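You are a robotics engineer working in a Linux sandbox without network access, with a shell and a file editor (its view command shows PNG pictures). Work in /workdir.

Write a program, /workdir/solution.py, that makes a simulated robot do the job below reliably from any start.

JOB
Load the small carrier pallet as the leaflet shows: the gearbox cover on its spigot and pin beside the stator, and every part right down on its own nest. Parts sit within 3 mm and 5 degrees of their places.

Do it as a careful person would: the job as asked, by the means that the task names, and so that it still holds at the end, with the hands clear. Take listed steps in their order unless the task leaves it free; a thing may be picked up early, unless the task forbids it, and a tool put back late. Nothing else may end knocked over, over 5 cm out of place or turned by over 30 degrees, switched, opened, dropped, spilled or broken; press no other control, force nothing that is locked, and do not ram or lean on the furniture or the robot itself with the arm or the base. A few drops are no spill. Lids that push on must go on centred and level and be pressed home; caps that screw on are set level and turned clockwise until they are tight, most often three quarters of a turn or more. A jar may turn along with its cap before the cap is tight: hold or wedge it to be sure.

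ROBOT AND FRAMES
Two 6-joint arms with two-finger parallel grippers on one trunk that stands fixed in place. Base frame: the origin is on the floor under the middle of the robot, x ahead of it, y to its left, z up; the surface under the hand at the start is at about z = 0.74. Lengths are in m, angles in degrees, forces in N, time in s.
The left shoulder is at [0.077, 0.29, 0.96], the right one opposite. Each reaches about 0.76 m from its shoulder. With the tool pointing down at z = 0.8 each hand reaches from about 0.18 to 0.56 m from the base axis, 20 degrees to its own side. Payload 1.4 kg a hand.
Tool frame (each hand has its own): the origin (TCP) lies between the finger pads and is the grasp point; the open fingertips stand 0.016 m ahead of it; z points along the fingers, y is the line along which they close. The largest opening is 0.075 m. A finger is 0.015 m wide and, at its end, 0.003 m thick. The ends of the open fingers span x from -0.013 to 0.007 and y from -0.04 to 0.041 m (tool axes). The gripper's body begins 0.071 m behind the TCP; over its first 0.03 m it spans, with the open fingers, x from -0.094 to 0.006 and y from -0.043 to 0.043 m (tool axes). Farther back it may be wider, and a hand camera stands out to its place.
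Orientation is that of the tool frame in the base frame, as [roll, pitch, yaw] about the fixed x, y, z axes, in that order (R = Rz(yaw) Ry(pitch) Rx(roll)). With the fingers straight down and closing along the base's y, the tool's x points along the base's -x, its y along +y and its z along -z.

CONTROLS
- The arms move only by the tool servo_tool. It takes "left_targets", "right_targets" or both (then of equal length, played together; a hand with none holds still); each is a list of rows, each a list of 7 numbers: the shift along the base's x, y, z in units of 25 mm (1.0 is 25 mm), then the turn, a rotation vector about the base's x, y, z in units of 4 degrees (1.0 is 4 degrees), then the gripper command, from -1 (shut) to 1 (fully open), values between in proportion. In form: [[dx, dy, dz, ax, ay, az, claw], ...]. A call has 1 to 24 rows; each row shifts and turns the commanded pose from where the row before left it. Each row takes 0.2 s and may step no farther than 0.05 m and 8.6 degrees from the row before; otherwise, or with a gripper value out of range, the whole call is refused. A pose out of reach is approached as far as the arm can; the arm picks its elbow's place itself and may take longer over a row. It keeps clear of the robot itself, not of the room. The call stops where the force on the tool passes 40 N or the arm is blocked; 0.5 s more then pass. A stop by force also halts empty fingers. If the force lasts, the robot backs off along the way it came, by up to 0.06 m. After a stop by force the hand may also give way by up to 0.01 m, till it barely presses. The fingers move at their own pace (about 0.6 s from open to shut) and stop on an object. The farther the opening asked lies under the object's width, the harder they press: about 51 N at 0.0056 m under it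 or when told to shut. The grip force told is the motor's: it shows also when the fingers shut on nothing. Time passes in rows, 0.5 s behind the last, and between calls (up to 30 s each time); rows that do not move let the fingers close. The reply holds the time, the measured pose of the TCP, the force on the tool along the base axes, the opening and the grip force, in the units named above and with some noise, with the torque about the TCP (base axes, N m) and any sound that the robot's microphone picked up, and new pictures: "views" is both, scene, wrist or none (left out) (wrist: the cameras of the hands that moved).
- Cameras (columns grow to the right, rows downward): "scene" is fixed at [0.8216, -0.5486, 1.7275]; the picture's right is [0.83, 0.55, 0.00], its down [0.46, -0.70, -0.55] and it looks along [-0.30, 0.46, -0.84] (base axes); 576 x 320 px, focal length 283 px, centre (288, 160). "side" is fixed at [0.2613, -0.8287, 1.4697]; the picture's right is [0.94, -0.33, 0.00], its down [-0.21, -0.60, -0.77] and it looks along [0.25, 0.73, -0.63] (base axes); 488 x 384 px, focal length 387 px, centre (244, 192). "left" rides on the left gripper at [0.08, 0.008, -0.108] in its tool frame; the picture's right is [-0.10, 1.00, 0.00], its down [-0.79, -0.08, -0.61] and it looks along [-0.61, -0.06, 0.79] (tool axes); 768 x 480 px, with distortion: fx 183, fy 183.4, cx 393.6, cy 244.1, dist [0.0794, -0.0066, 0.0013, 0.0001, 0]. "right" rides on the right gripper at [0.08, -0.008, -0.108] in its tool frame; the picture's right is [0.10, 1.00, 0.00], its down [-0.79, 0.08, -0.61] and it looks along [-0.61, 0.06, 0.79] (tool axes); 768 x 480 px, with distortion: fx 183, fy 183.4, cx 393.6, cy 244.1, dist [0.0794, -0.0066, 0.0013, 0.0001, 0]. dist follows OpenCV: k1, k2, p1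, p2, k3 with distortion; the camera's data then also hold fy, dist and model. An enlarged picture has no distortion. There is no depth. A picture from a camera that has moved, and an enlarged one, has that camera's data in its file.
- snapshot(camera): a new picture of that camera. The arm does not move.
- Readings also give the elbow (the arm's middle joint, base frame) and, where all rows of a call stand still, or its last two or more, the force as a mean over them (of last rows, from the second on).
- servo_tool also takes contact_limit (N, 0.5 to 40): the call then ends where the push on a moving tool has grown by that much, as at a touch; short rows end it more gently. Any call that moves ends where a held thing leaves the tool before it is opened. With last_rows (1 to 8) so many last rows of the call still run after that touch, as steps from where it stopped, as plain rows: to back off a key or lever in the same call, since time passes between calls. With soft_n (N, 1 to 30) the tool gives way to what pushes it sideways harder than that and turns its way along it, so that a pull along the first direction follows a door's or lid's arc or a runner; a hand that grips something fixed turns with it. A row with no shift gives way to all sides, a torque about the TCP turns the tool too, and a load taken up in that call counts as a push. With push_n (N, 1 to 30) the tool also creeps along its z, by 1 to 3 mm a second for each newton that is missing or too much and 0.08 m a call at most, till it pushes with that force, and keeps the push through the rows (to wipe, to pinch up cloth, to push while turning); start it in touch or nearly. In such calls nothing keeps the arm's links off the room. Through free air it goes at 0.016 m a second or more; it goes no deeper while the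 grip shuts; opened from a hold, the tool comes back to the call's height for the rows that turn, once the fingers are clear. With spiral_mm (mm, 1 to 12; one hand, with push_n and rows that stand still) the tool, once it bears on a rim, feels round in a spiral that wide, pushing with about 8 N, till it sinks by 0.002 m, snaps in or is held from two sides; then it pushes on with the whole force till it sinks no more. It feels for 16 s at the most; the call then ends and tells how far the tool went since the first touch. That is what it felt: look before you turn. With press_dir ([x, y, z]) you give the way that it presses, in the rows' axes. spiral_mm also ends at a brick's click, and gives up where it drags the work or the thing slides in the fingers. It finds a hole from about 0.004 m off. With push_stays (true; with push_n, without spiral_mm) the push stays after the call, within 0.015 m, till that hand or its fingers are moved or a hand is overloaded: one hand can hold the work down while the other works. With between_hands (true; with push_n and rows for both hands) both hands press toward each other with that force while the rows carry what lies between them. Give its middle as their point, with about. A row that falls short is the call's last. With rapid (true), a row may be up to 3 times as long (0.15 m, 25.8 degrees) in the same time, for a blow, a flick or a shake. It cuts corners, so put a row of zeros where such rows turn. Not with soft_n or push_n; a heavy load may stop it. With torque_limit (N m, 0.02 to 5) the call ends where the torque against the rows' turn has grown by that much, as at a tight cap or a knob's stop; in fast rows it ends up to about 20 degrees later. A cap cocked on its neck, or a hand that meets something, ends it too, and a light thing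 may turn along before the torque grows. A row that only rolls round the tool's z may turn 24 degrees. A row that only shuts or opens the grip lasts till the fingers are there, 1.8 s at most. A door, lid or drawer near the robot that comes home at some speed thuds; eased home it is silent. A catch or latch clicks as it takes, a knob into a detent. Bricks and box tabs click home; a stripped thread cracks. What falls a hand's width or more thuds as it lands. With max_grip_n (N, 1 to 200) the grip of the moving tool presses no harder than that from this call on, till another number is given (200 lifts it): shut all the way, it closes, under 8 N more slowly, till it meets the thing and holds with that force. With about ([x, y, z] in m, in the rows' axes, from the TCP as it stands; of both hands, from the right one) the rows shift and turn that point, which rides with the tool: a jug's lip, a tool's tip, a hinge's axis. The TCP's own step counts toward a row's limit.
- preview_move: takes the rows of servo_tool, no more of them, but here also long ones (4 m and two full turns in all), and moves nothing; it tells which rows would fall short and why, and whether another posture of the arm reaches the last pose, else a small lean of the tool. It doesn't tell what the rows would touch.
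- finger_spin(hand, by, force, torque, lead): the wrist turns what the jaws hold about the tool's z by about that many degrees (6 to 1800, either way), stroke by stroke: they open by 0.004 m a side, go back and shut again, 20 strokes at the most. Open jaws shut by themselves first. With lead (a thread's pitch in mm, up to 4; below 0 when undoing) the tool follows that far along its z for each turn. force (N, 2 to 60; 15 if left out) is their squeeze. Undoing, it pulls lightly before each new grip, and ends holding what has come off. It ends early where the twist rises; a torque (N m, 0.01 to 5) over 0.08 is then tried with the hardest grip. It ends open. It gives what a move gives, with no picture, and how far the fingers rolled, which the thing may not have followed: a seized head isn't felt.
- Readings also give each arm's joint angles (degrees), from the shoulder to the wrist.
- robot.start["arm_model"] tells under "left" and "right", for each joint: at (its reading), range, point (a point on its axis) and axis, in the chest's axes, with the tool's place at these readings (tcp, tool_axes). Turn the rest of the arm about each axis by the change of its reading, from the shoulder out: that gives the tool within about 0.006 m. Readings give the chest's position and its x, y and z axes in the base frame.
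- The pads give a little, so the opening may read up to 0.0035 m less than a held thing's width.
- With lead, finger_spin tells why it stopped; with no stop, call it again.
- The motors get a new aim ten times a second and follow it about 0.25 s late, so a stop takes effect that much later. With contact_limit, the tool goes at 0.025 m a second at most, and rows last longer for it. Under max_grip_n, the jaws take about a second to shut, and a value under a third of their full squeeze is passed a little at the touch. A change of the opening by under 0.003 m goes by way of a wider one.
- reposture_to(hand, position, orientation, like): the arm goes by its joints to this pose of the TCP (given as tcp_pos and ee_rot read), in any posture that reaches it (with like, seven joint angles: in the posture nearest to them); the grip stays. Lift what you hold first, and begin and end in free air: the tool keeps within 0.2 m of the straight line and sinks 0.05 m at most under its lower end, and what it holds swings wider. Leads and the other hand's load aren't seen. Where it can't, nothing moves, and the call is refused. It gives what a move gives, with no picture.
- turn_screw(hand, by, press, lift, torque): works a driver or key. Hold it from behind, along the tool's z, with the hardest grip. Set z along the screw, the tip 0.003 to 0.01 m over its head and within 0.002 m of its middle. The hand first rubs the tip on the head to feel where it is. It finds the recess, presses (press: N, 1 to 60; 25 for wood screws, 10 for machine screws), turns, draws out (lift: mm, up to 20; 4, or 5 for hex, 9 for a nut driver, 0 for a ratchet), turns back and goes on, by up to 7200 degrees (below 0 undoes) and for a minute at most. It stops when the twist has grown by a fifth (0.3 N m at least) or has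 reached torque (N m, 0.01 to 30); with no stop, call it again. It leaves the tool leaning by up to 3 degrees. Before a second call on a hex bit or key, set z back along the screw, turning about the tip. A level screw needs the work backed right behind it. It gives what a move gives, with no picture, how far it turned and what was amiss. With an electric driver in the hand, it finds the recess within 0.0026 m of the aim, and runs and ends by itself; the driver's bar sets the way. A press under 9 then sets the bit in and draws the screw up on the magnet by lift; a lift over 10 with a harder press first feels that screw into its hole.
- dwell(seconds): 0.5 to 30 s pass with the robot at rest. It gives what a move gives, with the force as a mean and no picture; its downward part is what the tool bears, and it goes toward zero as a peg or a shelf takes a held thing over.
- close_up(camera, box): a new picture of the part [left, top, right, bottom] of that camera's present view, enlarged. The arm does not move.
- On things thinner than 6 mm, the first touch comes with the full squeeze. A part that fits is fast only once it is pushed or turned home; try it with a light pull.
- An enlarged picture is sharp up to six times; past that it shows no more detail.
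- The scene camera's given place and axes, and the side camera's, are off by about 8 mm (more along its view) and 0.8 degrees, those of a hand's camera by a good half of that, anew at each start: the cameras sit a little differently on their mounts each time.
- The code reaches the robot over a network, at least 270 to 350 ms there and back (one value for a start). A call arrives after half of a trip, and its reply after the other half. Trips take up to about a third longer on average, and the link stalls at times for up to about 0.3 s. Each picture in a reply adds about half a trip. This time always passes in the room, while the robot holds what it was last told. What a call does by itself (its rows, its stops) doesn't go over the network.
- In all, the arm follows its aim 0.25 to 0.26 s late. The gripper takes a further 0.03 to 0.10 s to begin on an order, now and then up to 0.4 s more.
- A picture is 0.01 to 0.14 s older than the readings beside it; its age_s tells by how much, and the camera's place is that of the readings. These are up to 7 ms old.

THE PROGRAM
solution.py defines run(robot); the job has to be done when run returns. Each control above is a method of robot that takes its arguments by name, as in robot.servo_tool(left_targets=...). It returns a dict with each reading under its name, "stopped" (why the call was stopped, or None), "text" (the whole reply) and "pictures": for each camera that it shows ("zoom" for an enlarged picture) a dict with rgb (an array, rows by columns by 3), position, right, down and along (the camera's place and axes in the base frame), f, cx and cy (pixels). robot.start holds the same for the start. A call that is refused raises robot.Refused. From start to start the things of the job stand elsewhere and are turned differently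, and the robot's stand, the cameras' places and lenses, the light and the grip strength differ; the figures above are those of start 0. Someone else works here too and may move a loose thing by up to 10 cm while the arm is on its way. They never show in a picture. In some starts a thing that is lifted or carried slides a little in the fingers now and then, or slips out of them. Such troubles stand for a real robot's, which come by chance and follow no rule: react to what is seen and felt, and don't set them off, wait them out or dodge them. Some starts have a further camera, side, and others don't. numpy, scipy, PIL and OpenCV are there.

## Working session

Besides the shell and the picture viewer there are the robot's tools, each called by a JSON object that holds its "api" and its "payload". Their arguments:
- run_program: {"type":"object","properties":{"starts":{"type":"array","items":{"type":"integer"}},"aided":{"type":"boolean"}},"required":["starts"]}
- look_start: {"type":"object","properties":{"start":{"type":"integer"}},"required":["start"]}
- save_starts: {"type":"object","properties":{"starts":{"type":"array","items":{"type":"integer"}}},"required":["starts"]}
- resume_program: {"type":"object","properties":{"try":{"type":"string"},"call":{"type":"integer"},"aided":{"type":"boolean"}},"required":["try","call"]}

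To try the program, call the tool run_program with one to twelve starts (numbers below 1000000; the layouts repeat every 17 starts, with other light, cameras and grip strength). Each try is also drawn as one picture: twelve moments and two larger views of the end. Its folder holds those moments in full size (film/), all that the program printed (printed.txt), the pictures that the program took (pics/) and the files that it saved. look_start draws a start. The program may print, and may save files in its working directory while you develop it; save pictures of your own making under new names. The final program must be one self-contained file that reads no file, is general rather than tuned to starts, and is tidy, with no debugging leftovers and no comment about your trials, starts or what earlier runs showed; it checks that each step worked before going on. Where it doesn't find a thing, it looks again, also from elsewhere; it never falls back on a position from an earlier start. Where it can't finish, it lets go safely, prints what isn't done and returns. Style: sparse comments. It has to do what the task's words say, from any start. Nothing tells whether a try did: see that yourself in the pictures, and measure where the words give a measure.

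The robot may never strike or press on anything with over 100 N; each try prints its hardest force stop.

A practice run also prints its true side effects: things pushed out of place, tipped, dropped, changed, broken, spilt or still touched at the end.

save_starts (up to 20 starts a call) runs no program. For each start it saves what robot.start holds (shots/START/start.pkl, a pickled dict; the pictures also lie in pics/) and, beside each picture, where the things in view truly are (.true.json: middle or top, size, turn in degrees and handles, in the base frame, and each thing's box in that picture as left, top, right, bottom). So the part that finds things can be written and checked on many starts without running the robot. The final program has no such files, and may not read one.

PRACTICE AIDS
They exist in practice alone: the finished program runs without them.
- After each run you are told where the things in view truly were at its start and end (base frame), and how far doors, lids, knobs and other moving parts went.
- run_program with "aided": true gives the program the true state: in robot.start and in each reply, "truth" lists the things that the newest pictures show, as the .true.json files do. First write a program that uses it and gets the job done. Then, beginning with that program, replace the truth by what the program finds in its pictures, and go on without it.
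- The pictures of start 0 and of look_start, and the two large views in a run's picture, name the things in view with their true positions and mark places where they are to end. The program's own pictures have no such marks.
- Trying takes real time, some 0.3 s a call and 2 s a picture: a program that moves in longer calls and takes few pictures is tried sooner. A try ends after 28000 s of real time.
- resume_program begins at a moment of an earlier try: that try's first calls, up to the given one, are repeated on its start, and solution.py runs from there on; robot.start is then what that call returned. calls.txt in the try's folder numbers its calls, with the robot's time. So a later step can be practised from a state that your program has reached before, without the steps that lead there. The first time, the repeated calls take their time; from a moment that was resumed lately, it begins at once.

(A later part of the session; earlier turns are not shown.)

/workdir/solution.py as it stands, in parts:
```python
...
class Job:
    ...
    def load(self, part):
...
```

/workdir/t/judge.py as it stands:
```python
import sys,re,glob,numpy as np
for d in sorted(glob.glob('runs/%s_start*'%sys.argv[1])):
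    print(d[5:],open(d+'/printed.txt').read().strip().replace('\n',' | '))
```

{"api": "run_program", "payload": {"starts": [340,341,342,343,344,345,346,347,348]}}

```text
start 340: the program ran to its end; ended at 937 s after 525 calls; force stops 0; side effects: none; picture: runs/042_start340/film.png
truly, at the start (base frame, m): small gearbox cover middle [0.705, 0.401, 0.763], turned -121.0 degrees; small wound stator middle [0.763, -0.279, 0.762], turned -50.0 degrees; small end shield middle [0.516, 0.432, 0.756], turned 89.0 degrees; small drive gear middle [0.354, -0.143, 0.753], turned 139.0 degrees; pinion shaft middle [0.469, -0.273, 0.77], turned -132.0 degrees; finished rotor middle [0.376, -0.295, 0.782], turned 0.0 degrees; wide sealed bearing middle [0.392, -0.439, 0.747], turned -6.0 degrees; narrow sealed bearing middle [0.468, -0.395, 0.745], turned -79.0 degrees; small carrier pallet middle [0.57, 0.05, 0.766], turned -90.0 degrees
truly, at the end (base frame, m): small gearbox cover middle [0.64, 0.134, 0.801], turned -90.0 degrees; small wound stator middle [0.64, -0.055, 0.789], turned -89.0 degrees; small end shield middle [0.495, 0.168, 0.79], turned -90.0 degrees; small drive gear middle [0.518, 0.058, 0.783], turned 169.0 degrees; pinion shaft middle [0.454, 0.058, 0.794], turned -87.0 degrees; finished rotor middle [0.486, -0.02, 0.806], turned 31.0 degrees; wide sealed bearing middle [0.52, -0.098, 0.777], turned 40.0 degrees; narrow sealed bearing middle [0.456, -0.098, 0.775], turned -38.0 degrees
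The pallet is loaded.

start 341: the program ran to its end; ended at 865 s after 443 calls; force stops 0; side effects: none; picture: runs/042_start341/film.png
truly, at the start (base frame, m): small gearbox cover middle [0.618, 0.379, 0.763], turned 104.0 degrees; small wound stator middle [0.743, -0.457, 0.762], turned -121.0 degrees; small end shield middle [0.322, 0.156, 0.756], turned 155.0 degrees; small drive gear middle [0.302, -0.239, 0.753], turned -60.0 degrees; pinion shaft middle [0.451, -0.306, 0.77], turned -169.0 degrees; finished rotor middle [0.299, -0.386, 0.782], turned 121.0 degrees; wide sealed bearing middle [0.384, -0.419, 0.747], turned 50.0 degrees; narrow sealed bearing middle [0.458, -0.424, 0.745], turned -124.0 degrees; small carrier pallet middle [0.57, -0.05, 0.766], turned -90.0 degrees
truly, at the end (base frame, m): small gearbox cover middle [0.64, 0.033, 0.801], turned -90.0 degrees; small wound stator middle [0.64, -0.155, 0.789], turned -89.0 degrees; small end shield middle [0.496, 0.068, 0.79], turned -90.0 degrees; small drive gear middle [0.518, -0.042, 0.783], turned -57.0 degrees; pinion shaft middle [0.454, -0.042, 0.794], turned -136.0 degrees; finished rotor middle [0.486, -0.12, 0.806], turned 174.0 degrees; wide sealed bearing middle [0.52, -0.198, 0.777], turned 86.0 degrees; narrow sealed bearing middle [0.456, -0.198, 0.775], turned -92.0 degrees
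The pallet is loaded.

start 342: the program ran to its end; ended at 977 s after 478 calls; force stops 0; side effects: none; picture: runs/042_start342/film.png
truly, at the start (base frame, m): small gearbox cover middle [0.752, 0.369, 0.763], turned 27.0 degrees; small wound stator middle [0.794, -0.38, 0.762], turned -121.0 degrees; small end shield middle [0.468, 0.305, 0.756], turned 155.0 degrees; small drive gear middle [0.349, -0.206, 0.753], turned 139.0 degrees; pinion shaft middle [0.454, -0.443, 0.77], turned -102.0 degrees; finished rotor middle [0.408, -0.055, 0.782], turned 164.0 degrees; wide sealed bearing middle [0.496, -0.266, 0.747], turned -143.0 degrees; narrow sealed bearing middle [0.516, -0.376, 0.745], turned 120.0 degrees; small carrier pallet middle [0.62, 0.0, 0.766], turned -90.0 degrees
truly, at the end (base frame, m): small gearbox cover middle [0.69, 0.084, 0.801], turned -90.0 degrees; small wound stator middle [0.689, -0.105, 0.789], turned -89.0 degrees; small end shield middle [0.546, 0.118, 0.79], turned -90.0 degrees; small drive gear middle [0.568, 0.008, 0.783], turned 152.0 degrees; pinion shaft middle [0.504, 0.008, 0.794], turned -46.0 degrees; finished rotor middle [0.536, -0.07, 0.806], turned 163.0 degrees; wide sealed bearing middle [0.57, -0.148, 0.777], turned -133.0 degrees; narrow sealed bearing middle [0.506, -0.148, 0.775], turned 149.0 degrees
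stator: it has turned too far in the fingers
The pallet is loaded.

start 343: the program ran to its end; ended at 1008 s after 519 calls; force stops 0; side effects: none; picture: runs/042_start343/film.png
truly, at the start (base frame, m): small gearbox cover middle [0.691, 0.373, 0.763], turned -20.0 degrees; small wound stator middle [0.746, -0.343, 0.762], turned -17.0 degrees; small end shield middle [0.484, 0.45, 0.756], turned 78.0 degrees; small drive gear middle [0.451, -0.288, 0.753], turned -41.0 degrees; pinion shaft middle [0.34, -0.387, 0.781], turned 93.0 degrees; finished rotor middle [0.562, -0.176, 0.768], turned -4.0 degrees; wide sealed bearing middle [0.332, -0.175, 0.747], turned 102.0 degrees; narrow sealed bearing middle [0.33, -0.398, 0.745], turned 51.0 degrees; small carrier pallet middle [0.57, 0.05, 0.766], turned -90.0 degrees
truly, at the end (base frame, m): small gearbox cover middle [0.64, 0.133, 0.801], turned -90.0 degrees; small wound stator middle [0.639, -0.055, 0.789], turned -89.0 degrees; small end shield middle [0.496, 0.169, 0.79], turned -90.0 degrees; small drive gear middle [0.518, 0.058, 0.783], turned 0.0 degrees; pinion shaft middle [0.454, 0.058, 0.794], turned 48.0 degrees; finished rotor middle [0.486, -0.02, 0.806], turned -89.0 degrees; wide sealed bearing middle [0.52, -0.098, 0.777], turned 121.0 degrees; narrow sealed bearing middle [0.456, -0.098, 0.775], turned 87.0 degrees
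wide bearing: it is not where it was
narrow bearing: it slipped out of the fingers
The pallet is loaded.

start 344: the program ran to its end; ended at 670 s after 362 calls; force stops 0; side effects: none; picture: runs/042_start344/film.png
truly, at the start (base frame, m): small gearbox cover middle [0.258, 0.832, 0.763], turned -178.0 degrees; small wound stator middle [0.643, 0.279, 0.762], turned -50.0 degrees; small end shield middle [0.079, 0.647, 0.756], turned -131.0 degrees; small drive gear middle [0.296, 0.135, 0.753], turned 68.0 degrees; pinion shaft middle [0.709, 0.138, 0.77], turned 57.0 degrees; finished rotor middle [0.521, 0.244, 0.782], turned 130.0 degrees; wide sealed bearing middle [0.45, -0.009, 0.747], turned -37.0 degrees; narrow sealed bearing middle [0.409, 0.087, 0.745], turned 115.0 degrees; small carrier pallet middle [0.368, 0.438, 0.766], turned -45.0 degrees
truly, at the end (base frame, m): small gearbox cover middle [0.359, 0.547, 0.801], turned -45.0 degrees; small wound stator middle [0.49, 0.413, 0.789], turned -44.0 degrees; small end shield middle [0.232, 0.469, 0.79], turned -45.0 degrees; small drive gear middle [0.325, 0.407, 0.783], turned 126.0 degrees; pinion shaft middle [0.28, 0.362, 0.794], turned 120.0 degrees; finished rotor middle [0.358, 0.33, 0.806], turned 165.0 degrees; wide sealed bearing middle [0.437, 0.298, 0.777], turned 4.0 degrees; narrow sealed bearing middle [0.392, 0.253, 0.775], turned 114.0 degrees; small carrier pallet middle [0.368, 0.438, 0.766], turned -45.0 degrees; pallet leaflet middle [0.565, 0.631, 0.873], turned -42.0 degrees
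The pallet is loaded.

start 345: the program ran to its end; ended at 903 s after 485 calls; force stops 0; side effects: none; picture: runs/042_start345/film.png
truly, at the start (base frame, m): small gearbox cover middle [0.771, 0.369, 0.763], turned 20.0 degrees; small wound stator middle [0.708, -0.357, 0.762], turned 38.0 degrees; small end shield middle [0.494, 0.352, 0.756], turned 36.0 degrees; small drive gear middle [0.3, -0.2, 0.753], turned 152.0 degrees; pinion shaft middle [0.296, -0.368, 0.77], turned -163.0 degrees; finished rotor middle [0.334, -0.064, 0.782], turned -144.0 degrees; wide sealed bearing middle [0.403, -0.518, 0.747], turned -77.0 degrees; narrow sealed bearing middle [0.438, -0.246, 0.745], turned 101.0 degrees; small carrier pallet middle [0.57, 0.0, 0.766], turned -90.0 degrees
truly, at the end (base frame, m): small gearbox cover middle [0.64, 0.083, 0.801], turned -90.0 degrees; small wound stator middle [0.639, -0.105, 0.789], turned -89.0 degrees; small end shield middle [0.496, 0.118, 0.79], turned -90.0 degrees; small drive gear middle [0.518, 0.008, 0.783], turned 138.0 degrees; pinion shaft middle [0.454, 0.008, 0.794], turned -77.0 degrees; finished rotor middle [0.486, -0.07, 0.806], turned -158.0 degrees; wide sealed bearing middle [0.52, -0.148, 0.777], turned -25.0 degrees; narrow sealed bearing middle [0.456, -0.148, 0.775], turned 78.0 degrees
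narrow bearing: it is not where it was
The pallet is loaded.

start 346: the program ran to its end; ended at 932 s after 495 calls; force stops 0; side effects: none; picture: runs/042_start346/film.png
truly, at the start (base frame, m): small gearbox cover middle [0.68, 0.312, 0.763], turned 9.0 degrees; small wound stator middle [0.723, -0.399, 0.762], turned -82.0 degrees; small end shield middle [0.426, 0.239, 0.756], turned 62.0 degrees; small drive gear middle [0.313, -0.269, 0.753], turned 67.0 degrees; pinion shaft middle [0.281, -0.371, 0.77], turned -24.0 degrees; finished rotor middle [0.453, -0.366, 0.766], turned 91.0 degrees; wide sealed bearing middle [0.521, -0.532, 0.747], turned -68.0 degrees; narrow sealed bearing middle [0.413, -0.285, 0.745], turned -148.0 degrees; small carrier pallet middle [0.57, -0.05, 0.766], turned -90.0 degrees
truly, at the end (base frame, m): small gearbox cover middle [0.64, 0.033, 0.801], turned -90.0 degrees; small wound stator middle [0.639, -0.155, 0.789], turned -89.0 degrees; small end shield middle [0.496, 0.068, 0.79], turned -90.0 degrees; small drive gear middle [0.518, -0.042, 0.783], turned 79.0 degrees; pinion shaft middle [0.454, -0.042, 0.794], turned 61.0 degrees; finished rotor middle [0.486, -0.12, 0.806], turned -99.0 degrees; wide sealed bearing middle [0.52, -0.198, 0.777], turned -28.0 degrees; narrow sealed bearing middle [0.456, -0.198, 0.775], turned -137.0 degrees
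The pallet is loaded.

start 347: the program ran to its end; ended at 823 s after 436 calls; force stops 0; side effects: none; picture: runs/042_start347/film.png
truly, at the start (base frame, m): small gearbox cover middle [0.617, 0.323, 0.763], turned -84.0 degrees; small wound stator middle [0.635, -0.512, 0.762], turned 13.0 degrees; small end shield middle [0.398, 0.247, 0.756], turned 145.0 degrees; small drive gear middle [0.459, -0.358, 0.753], turned 77.0 degrees; pinion shaft middle [0.426, -0.273, 0.77], turned -85.0 degrees; finished rotor middle [0.411, -0.514, 0.782], turned 125.0 degrees; wide sealed bearing middle [0.373, -0.186, 0.747], turned -178.0 degrees; narrow sealed bearing middle [0.377, -0.359, 0.745], turned -45.0 degrees; small carrier pallet middle [0.57, -0.05, 0.766], turned -90.0 degrees
truly, at the end (base frame, m): small gearbox cover middle [0.64, 0.033, 0.801], turned -90.0 degrees; small wound stator middle [0.639, -0.155, 0.789], turned -89.0 degrees; small end shield middle [0.495, 0.068, 0.79], turned -90.0 degrees; small drive gear middle [0.518, -0.042, 0.783], turned 114.0 degrees; pinion shaft middle [0.454, -0.042, 0.794], turned -54.0 degrees; finished rotor middle [0.486, -0.12, 0.806], turned 179.0 degrees; wide sealed bearing middle [0.52, -0.198, 0.777], turned -15.0 degrees; narrow sealed bearing middle [0.456, -0.198, 0.775], turned -20.0 degrees
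wide bearing: it slipped out of the fingers
The pallet is loaded.

start 348: the program ran to its end; ended at 779 s after 428 calls; force stops 0; side effects: none; picture: runs/042_start348/film.png
truly, at the start (base frame, m): small gearbox cover middle [0.727, 0.443, 0.763], turned -72.0 degrees; small wound stator middle [0.712, -0.332, 0.762], turned -63.0 degrees; small end shield middle [0.288, 0.389, 0.756], turned 84.0 degrees; small drive gear middle [0.407, -0.23, 0.753], turned -6.0 degrees; pinion shaft middle [0.366, -0.397, 0.77], turned -121.0 degrees; finished rotor middle [0.526, -0.212, 0.782], turned 3.0 degrees; wide sealed bearing middle [0.456, -0.493, 0.747], turned 2.0 degrees; narrow sealed bearing middle [0.388, -0.326, 0.745], turned 29.0 degrees; small carrier pallet middle [0.57, 0.05, 0.766], turned -90.0 degrees
truly, at the end (base frame, m): small gearbox cover middle [0.64, 0.134, 0.801], turned -90.0 degrees; small wound stator middle [0.639, -0.055, 0.789], turned -89.0 degrees; small end shield middle [0.496, 0.168, 0.79], turned -90.0 degrees; small drive gear middle [0.518, 0.058, 0.783], turned 24.0 degrees; pinion shaft middle [0.454, 0.058, 0.794], turned -61.0 degrees; finished rotor middle [0.486, -0.02, 0.806], turned 87.0 degrees; wide sealed bearing middle [0.52, -0.098, 0.777], turned 48.0 degrees; narrow sealed bearing middle [0.456, -0.098, 0.775], turned 15.0 degrees
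The pallet is loaded.
```

{"api": "run_program", "payload": {"starts": [349,350,351,352,353,354,355,356]}}

```text
start 349: the program ran to its end; ended at 949 s after 482 calls; force stops 0; side effects: none; picture: runs/043_start349/film.png
truly, at the start (base frame, m): small gearbox cover middle [0.625, 0.557, 0.763], turned 81.0 degrees; small wound stator middle [0.776, -0.168, 0.762], turned -171.0 degrees; small end shield middle [0.38, 0.478, 0.756], turned -170.0 degrees; small drive gear middle [0.333, 0.002, 0.753], turned -44.0 degrees; pinion shaft middle [0.501, -0.325, 0.77], turned 54.0 degrees; finished rotor middle [0.574, -0.37, 0.782], turned -95.0 degrees; wide sealed bearing middle [0.31, -0.305, 0.747], turned 119.0 degrees; narrow sealed bearing middle [0.444, -0.272, 0.745], turned -89.0 degrees; small carrier pallet middle [0.57, 0.15, 0.766], turned -90.0 degrees
truly, at the end (base frame, m): small gearbox cover middle [0.64, 0.234, 0.801], turned -90.0 degrees; small wound stator middle [0.638, 0.046, 0.789], turned -89.0 degrees; small end shield middle [0.496, 0.268, 0.79], turned -90.0 degrees; small drive gear middle [0.518, 0.158, 0.783], turned -13.0 degrees; pinion shaft middle [0.454, 0.158, 0.794], turned 108.0 degrees; finished rotor middle [0.486, 0.08, 0.806], turned -43.0 degrees; wide sealed bearing middle [0.52, 0.002, 0.777], turned 31.0 degrees; narrow sealed bearing middle [0.456, 0.002, 0.775], turned -55.0 degrees
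wide bearing: the arm is held up
The pallet is loaded.

start 350: the program ran to its end; ended at 808 s after 422 calls; force stops 0; side effects: none; picture: runs/043_start350/film.png
truly, at the start (base frame, m): small gearbox cover middle [0.764, 0.447, 0.763], turned -27.0 degrees; small wound stator middle [0.747, -0.336, 0.762], turned -35.0 degrees; small end shield middle [0.413, 0.392, 0.756], turned 118.0 degrees; small drive gear middle [0.527, -0.141, 0.753], turned 166.0 degrees; pinion shaft middle [0.246, -0.186, 0.77], turned 132.0 degrees; finished rotor middle [0.611, -0.157, 0.782], turned 13.0 degrees; wide sealed bearing middle [0.464, -0.295, 0.747], turned -98.0 degrees; narrow sealed bearing middle [0.39, -0.335, 0.745], turned 33.0 degrees; small carrier pallet middle [0.57, 0.1, 0.766], turned -90.0 degrees
truly, at the end (base frame, m): small gearbox cover middle [0.64, 0.183, 0.801], turned -90.0 degrees; small wound stator middle [0.639, -0.004, 0.789], turned -90.0 degrees; small end shield middle [0.496, 0.218, 0.79], turned -90.0 degrees; small drive gear middle [0.518, 0.108, 0.783], turned 132.0 degrees; pinion shaft middle [0.454, 0.108, 0.794], turned -170.0 degrees; finished rotor middle [0.486, 0.03, 0.806], turned 24.0 degrees; wide sealed bearing middle [0.52, -0.048, 0.777], turned -60.0 degrees; narrow sealed bearing middle [0.456, -0.048, 0.775], turned 78.0 degrees
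wide bearing: it is not where it was
The pallet is loaded.

start 351: the program ran to its end; ended at 736 s after 388 calls; force stops 0; side effects: none; picture: runs/043_start351/film.png
truly, at the start (base frame, m): small gearbox cover middle [0.623, 0.415, 0.763], turned -105.0 degrees; small wound stator middle [0.662, -0.33, 0.762], turned -93.0 degrees; small end shield middle [0.348, 0.305, 0.756], turned -140.0 degrees; small drive gear middle [0.323, -0.286, 0.753], turned -86.0 degrees; pinion shaft middle [0.389, -0.409, 0.77], turned 176.0 degrees; finished rotor middle [0.366, -0.162, 0.782], turned -56.0 degrees; wide sealed bearing middle [0.417, -0.285, 0.747], turned -39.0 degrees; narrow sealed bearing middle [0.435, -0.482, 0.745], turned 128.0 degrees; small carrier pallet middle [0.57, 0.0, 0.766], turned -90.0 degrees
truly, at the end (base frame, m): small gearbox cover middle [0.64, 0.083, 0.801], turned -90.0 degrees; small wound stator middle [0.639, -0.105, 0.789], turned -89.0 degrees; small end shield middle [0.496, 0.118, 0.79], turned -90.0 degrees; small drive gear middle [0.518, 0.008, 0.783], turned -86.0 degrees; pinion shaft middle [0.454, 0.008, 0.794], turned -132.0 degrees; finished rotor middle [0.486, -0.07, 0.806], turned -46.0 degrees; wide sealed bearing middle [0.52, -0.148, 0.777], turned -19.0 degrees; narrow sealed bearing middle [0.456, -0.148, 0.775], turned 169.0 degrees
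The pallet is loaded.

start 352: the program ran to its end; ended at 770 s after 391 calls; force stops 0; side effects: none; picture: runs/043_start352/film.png
truly, at the start (base frame, m): small gearbox cover middle [0.766, 0.402, 0.763], turned -13.0 degrees; small wound stator middle [0.646, -0.331, 0.762], turned -16.0 degrees; small end shield middle [0.501, 0.391, 0.756], turned 59.0 degrees; small drive gear middle [0.317, -0.121, 0.753], turned 159.0 degrees; pinion shaft middle [0.443, -0.344, 0.77], turned 83.0 degrees; finished rotor middle [0.548, -0.18, 0.782], turned -91.0 degrees; wide sealed bearing middle [0.469, -0.42, 0.747], turned -128.0 degrees; narrow sealed bearing middle [0.388, -0.457, 0.745], turned -121.0 degrees; small carrier pallet middle [0.57, 0.05, 0.766], turned -90.0 degrees
truly, at the end (base frame, m): small gearbox cover middle [0.64, 0.133, 0.801], turned -90.0 degrees; small wound stator middle [0.639, -0.055, 0.789], turned -89.0 degrees; small end shield middle [0.496, 0.168, 0.79], turned -91.0 degrees; small drive gear middle [0.518, 0.058, 0.783], turned -170.0 degrees; pinion shaft middle [0.454, 0.058, 0.794], turned 126.0 degrees; finished rotor middle [0.486, -0.02, 0.806], turned -124.0 degrees; wide sealed bearing middle [0.52, -0.098, 0.777], turned -88.0 degrees; narrow sealed bearing middle [0.456, -0.098, 0.775], turned -80.0 degrees
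stator: it is not where it was
The pallet is loaded.

start 353: the program ran to its end; ended at 977 s after 485 calls; force stops 0; side effects: none; picture: runs/043_start353/film.png
truly, at the start (base frame, m): small gearbox cover middle [0.774, 0.434, 0.763], turned 35.0 degrees; small wound stator middle [0.787, -0.33, 0.762], turned -144.0 degrees; small end shield middle [0.499, 0.376, 0.756], turned -52.0 degrees; small drive gear middle [0.5, -0.262, 0.753], turned 154.0 degrees; pinion shaft middle [0.39, -0.056, 0.77], turned 153.0 degrees; finished rotor middle [0.402, -0.36, 0.782], turned -21.0 degrees; wide sealed bearing middle [0.54, -0.488, 0.747], turned 148.0 degrees; narrow sealed bearing middle [0.374, -0.266, 0.745], turned -46.0 degrees; small carrier pallet middle [0.62, 0.05, 0.766], turned -90.0 degrees
truly, at the end (base frame, m): small gearbox cover middle [0.69, 0.133, 0.801], turned -90.0 degrees; small wound stator middle [0.689, -0.055, 0.789], turned -89.0 degrees; small end shield middle [0.546, 0.168, 0.79], turned -90.0 degrees; small drive gear middle [0.568, 0.058, 0.783], turned -176.0 degrees; pinion shaft middle [0.504, 0.058, 0.794], turned 172.0 degrees; finished rotor middle [0.536, -0.02, 0.806], turned 19.0 degrees; wide sealed bearing middle [0.57, -0.098, 0.777], turned -167.0 degrees; narrow sealed bearing middle [0.506, -0.098, 0.775], turned -27.0 degrees
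cover: it slipped out of the fingers
The pallet is loaded.

start 354: the program ran to its end; ended at 849 s after 459 calls; force stops 0; side effects: none; picture: runs/043_start354/film.png
truly, at the start (base frame, m): small gearbox cover middle [0.617, 0.448, 0.763], turned -93.0 degrees; small wound stator middle [0.726, -0.249, 0.762], turned 116.0 degrees; small end shield middle [0.322, 0.384, 0.756], turned 82.0 degrees; small drive gear middle [0.354, -0.192, 0.753], turned 16.0 degrees; pinion shaft middle [0.292, -0.324, 0.77], turned -59.0 degrees; finished rotor middle [0.587, -0.186, 0.782], turned -171.0 degrees; wide sealed bearing middle [0.297, 0.015, 0.747], turned -100.0 degrees; narrow sealed bearing middle [0.377, -0.291, 0.745], turned -2.0 degrees; small carrier pallet middle [0.57, 0.1, 0.766], turned -90.0 degrees
truly, at the end (base frame, m): small gearbox cover middle [0.64, 0.184, 0.801], turned -90.0 degrees; small wound stator middle [0.639, -0.005, 0.789], turned -89.0 degrees; small end shield middle [0.495, 0.218, 0.79], turned -90.0 degrees; small drive gear middle [0.518, 0.108, 0.783], turned 53.0 degrees; pinion shaft middle [0.454, 0.108, 0.794], turned 41.0 degrees; finished rotor middle [0.486, 0.03, 0.806], turned -150.0 degrees; wide sealed bearing middle [0.52, -0.048, 0.777], turned -132.0 degrees; narrow sealed bearing middle [0.456, -0.048, 0.775], turned -16.0 degrees
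wide bearing: it is not where it was
The pallet is loaded.

start 355: the program ran to its end; ended at 859 s after 435 calls; force stops 0; side effects: none; picture: runs/043_start355/film.png
truly, at the start (base frame, m): small gearbox cover middle [0.792, 0.352, 0.763], turned -7.0 degrees; small wound stator middle [0.75, -0.362, 0.762], turned -133.0 degrees; small end shield middle [0.383, 0.281, 0.756], turned -30.0 degrees; small drive gear middle [0.406, -0.188, 0.753], turned -176.0 degrees; pinion shaft middle [0.375, -0.372, 0.77], turned 9.0 degrees; finished rotor middle [0.539, -0.287, 0.782], turned -154.0 degrees; wide sealed bearing middle [0.521, -0.409, 0.747], turned -67.0 degrees; narrow sealed bearing middle [0.563, -0.521, 0.745], turned -39.0 degrees; small carrier pallet middle [0.62, 0.0, 0.766], turned -90.0 degrees
truly, at the end (base frame, m): small gearbox cover middle [0.69, 0.083, 0.801], turned -90.0 degrees; small wound stator middle [0.689, -0.105, 0.789], turned -89.0 degrees; small end shield middle [0.546, 0.118, 0.79], turned -90.0 degrees; small drive gear middle [0.568, 0.008, 0.783], turned -164.0 degrees; pinion shaft middle [0.504, 0.008, 0.794], turned 67.0 degrees; finished rotor middle [0.536, -0.07, 0.806], turned -103.0 degrees; wide sealed bearing middle [0.57, -0.148, 0.777], turned -37.0 degrees; narrow sealed bearing middle [0.506, -0.148, 0.775], turned 6.0 degrees
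stator: it has turned too far in the fingers
The pallet is loaded.

start 356: the program ran to its end; ended at 1045 s after 537 calls; force stops 0; side effects: none; picture: runs/043_start356/film.png
truly, at the start (base frame, m): small gearbox cover middle [0.735, 0.467, 0.763], turned 128.0 degrees; small wound stator middle [0.71, -0.239, 0.762], turned -32.0 degrees; small end shield middle [0.384, 0.41, 0.756], turned -32.0 degrees; small drive gear middle [0.354, -0.118, 0.753], turned 84.0 degrees; pinion shaft middle [0.447, -0.345, 0.77], turned -66.0 degrees; finished rotor middle [0.374, -0.422, 0.782], turned 140.0 degrees; wide sealed bearing middle [0.319, 0.022, 0.747], turned 84.0 degrees; narrow sealed bearing middle [0.46, -0.428, 0.745], turned -78.0 degrees; small carrier pallet middle [0.57, 0.1, 0.766], turned -90.0 degrees
truly, at the end (base frame, m): small gearbox cover middle [0.64, 0.183, 0.801], turned -90.0 degrees; small wound stator middle [0.639, -0.004, 0.789], turned -90.0 degrees; small end shield middle [0.496, 0.218, 0.79], turned -90.0 degrees; small drive gear middle [0.518, 0.108, 0.783], turned 119.0 degrees; pinion shaft middle [0.454, 0.108, 0.794], turned -12.0 degrees; finished rotor middle [0.486, 0.03, 0.806], turned -160.0 degrees; wide sealed bearing middle [0.52, -0.048, 0.777], turned 63.0 degrees; narrow sealed bearing middle [0.456, -0.048, 0.775], turned -28.0 degrees
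cover: it slipped out of the fingers
cover: it slipped out of the fingers
The pallet is loaded.
```

View /workdir/runs/043_start349/film.png

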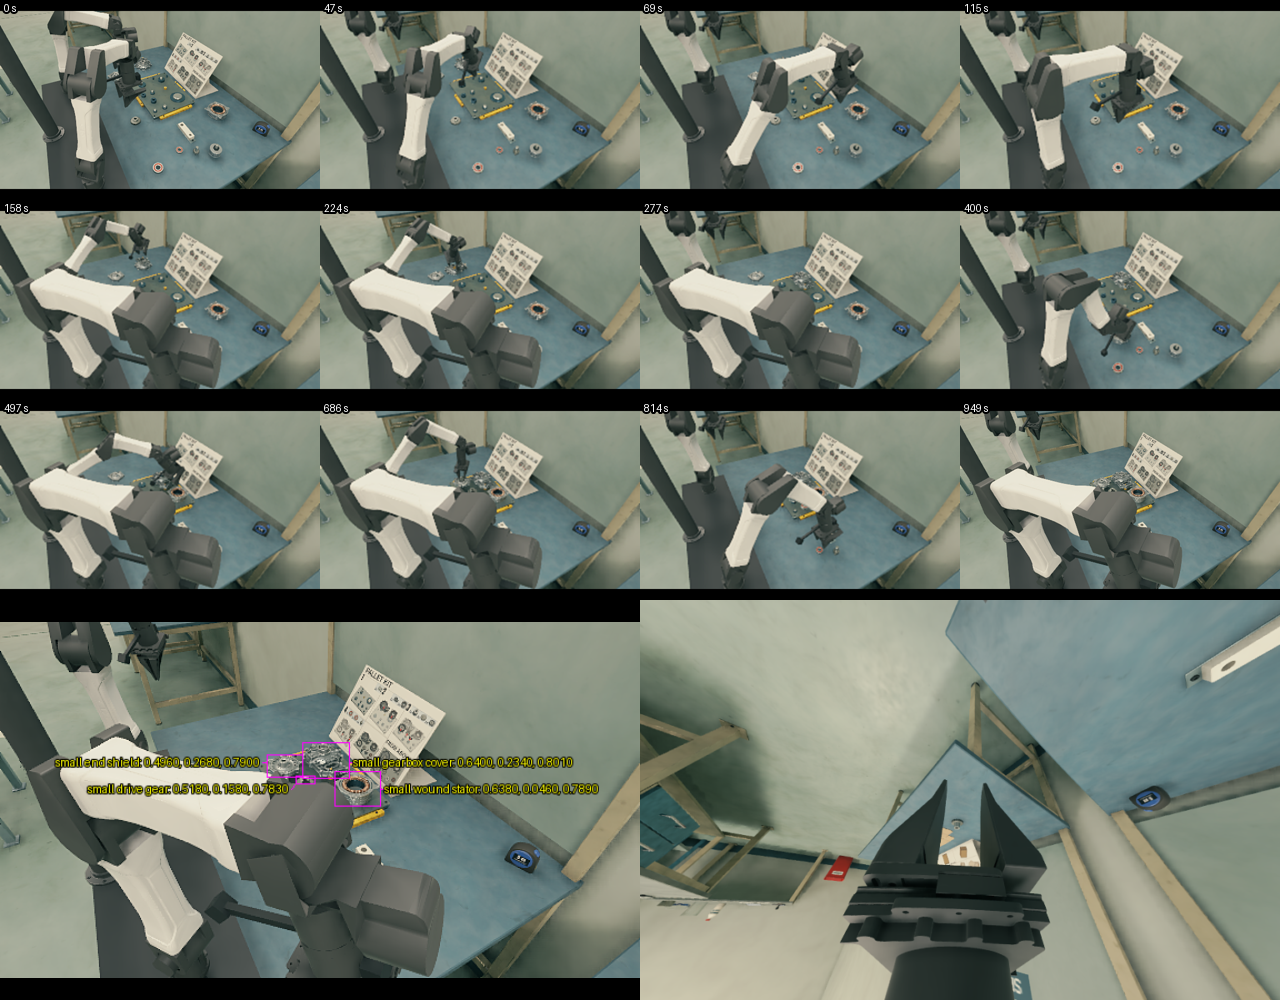

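```bash
cd /workdir; md5sum solution.py; python3 t/judge.py '04[23]' | sed 's/ *|* *The pallet is loaded.//' | awk 'NF>1'; python3 - <<'E'
import pickle
for n,k,r,_ in pickle.load(open('runs/039_start213/log.pkl','rb')):
    for l in r.get('text','').split('\n'):
        if 'out of reach' in l: print(l[:250])
E
```

```text
134845477cd6193367d3bb28c0d16576  solution.py
042_start342 stator: it has turned too far in the fingers
042_start343 wide bearing: it is not where it was | narrow bearing: it slipped out of the fingers
042_start345 narrow bearing: it is not where it was
042_start347 wide bearing: it slipped out of the fingers
043_start349 wide bearing: the arm is held up
043_start350 wide bearing: it is not where it was
043_start352 stator: it is not where it was
043_start353 cover: it slipped out of the fingers
043_start354 wide bearing: it is not where it was
043_start355 stator: it has turned too far in the fingers
043_start356 cover: it slipped out of the fingers | cover: it slipped out of the fingers
right hand out of reach, approached as far as the arm can: row 1 (row 1: the arm would meet the robot's body; short by 0.004 m and 1.0 degrees)
```

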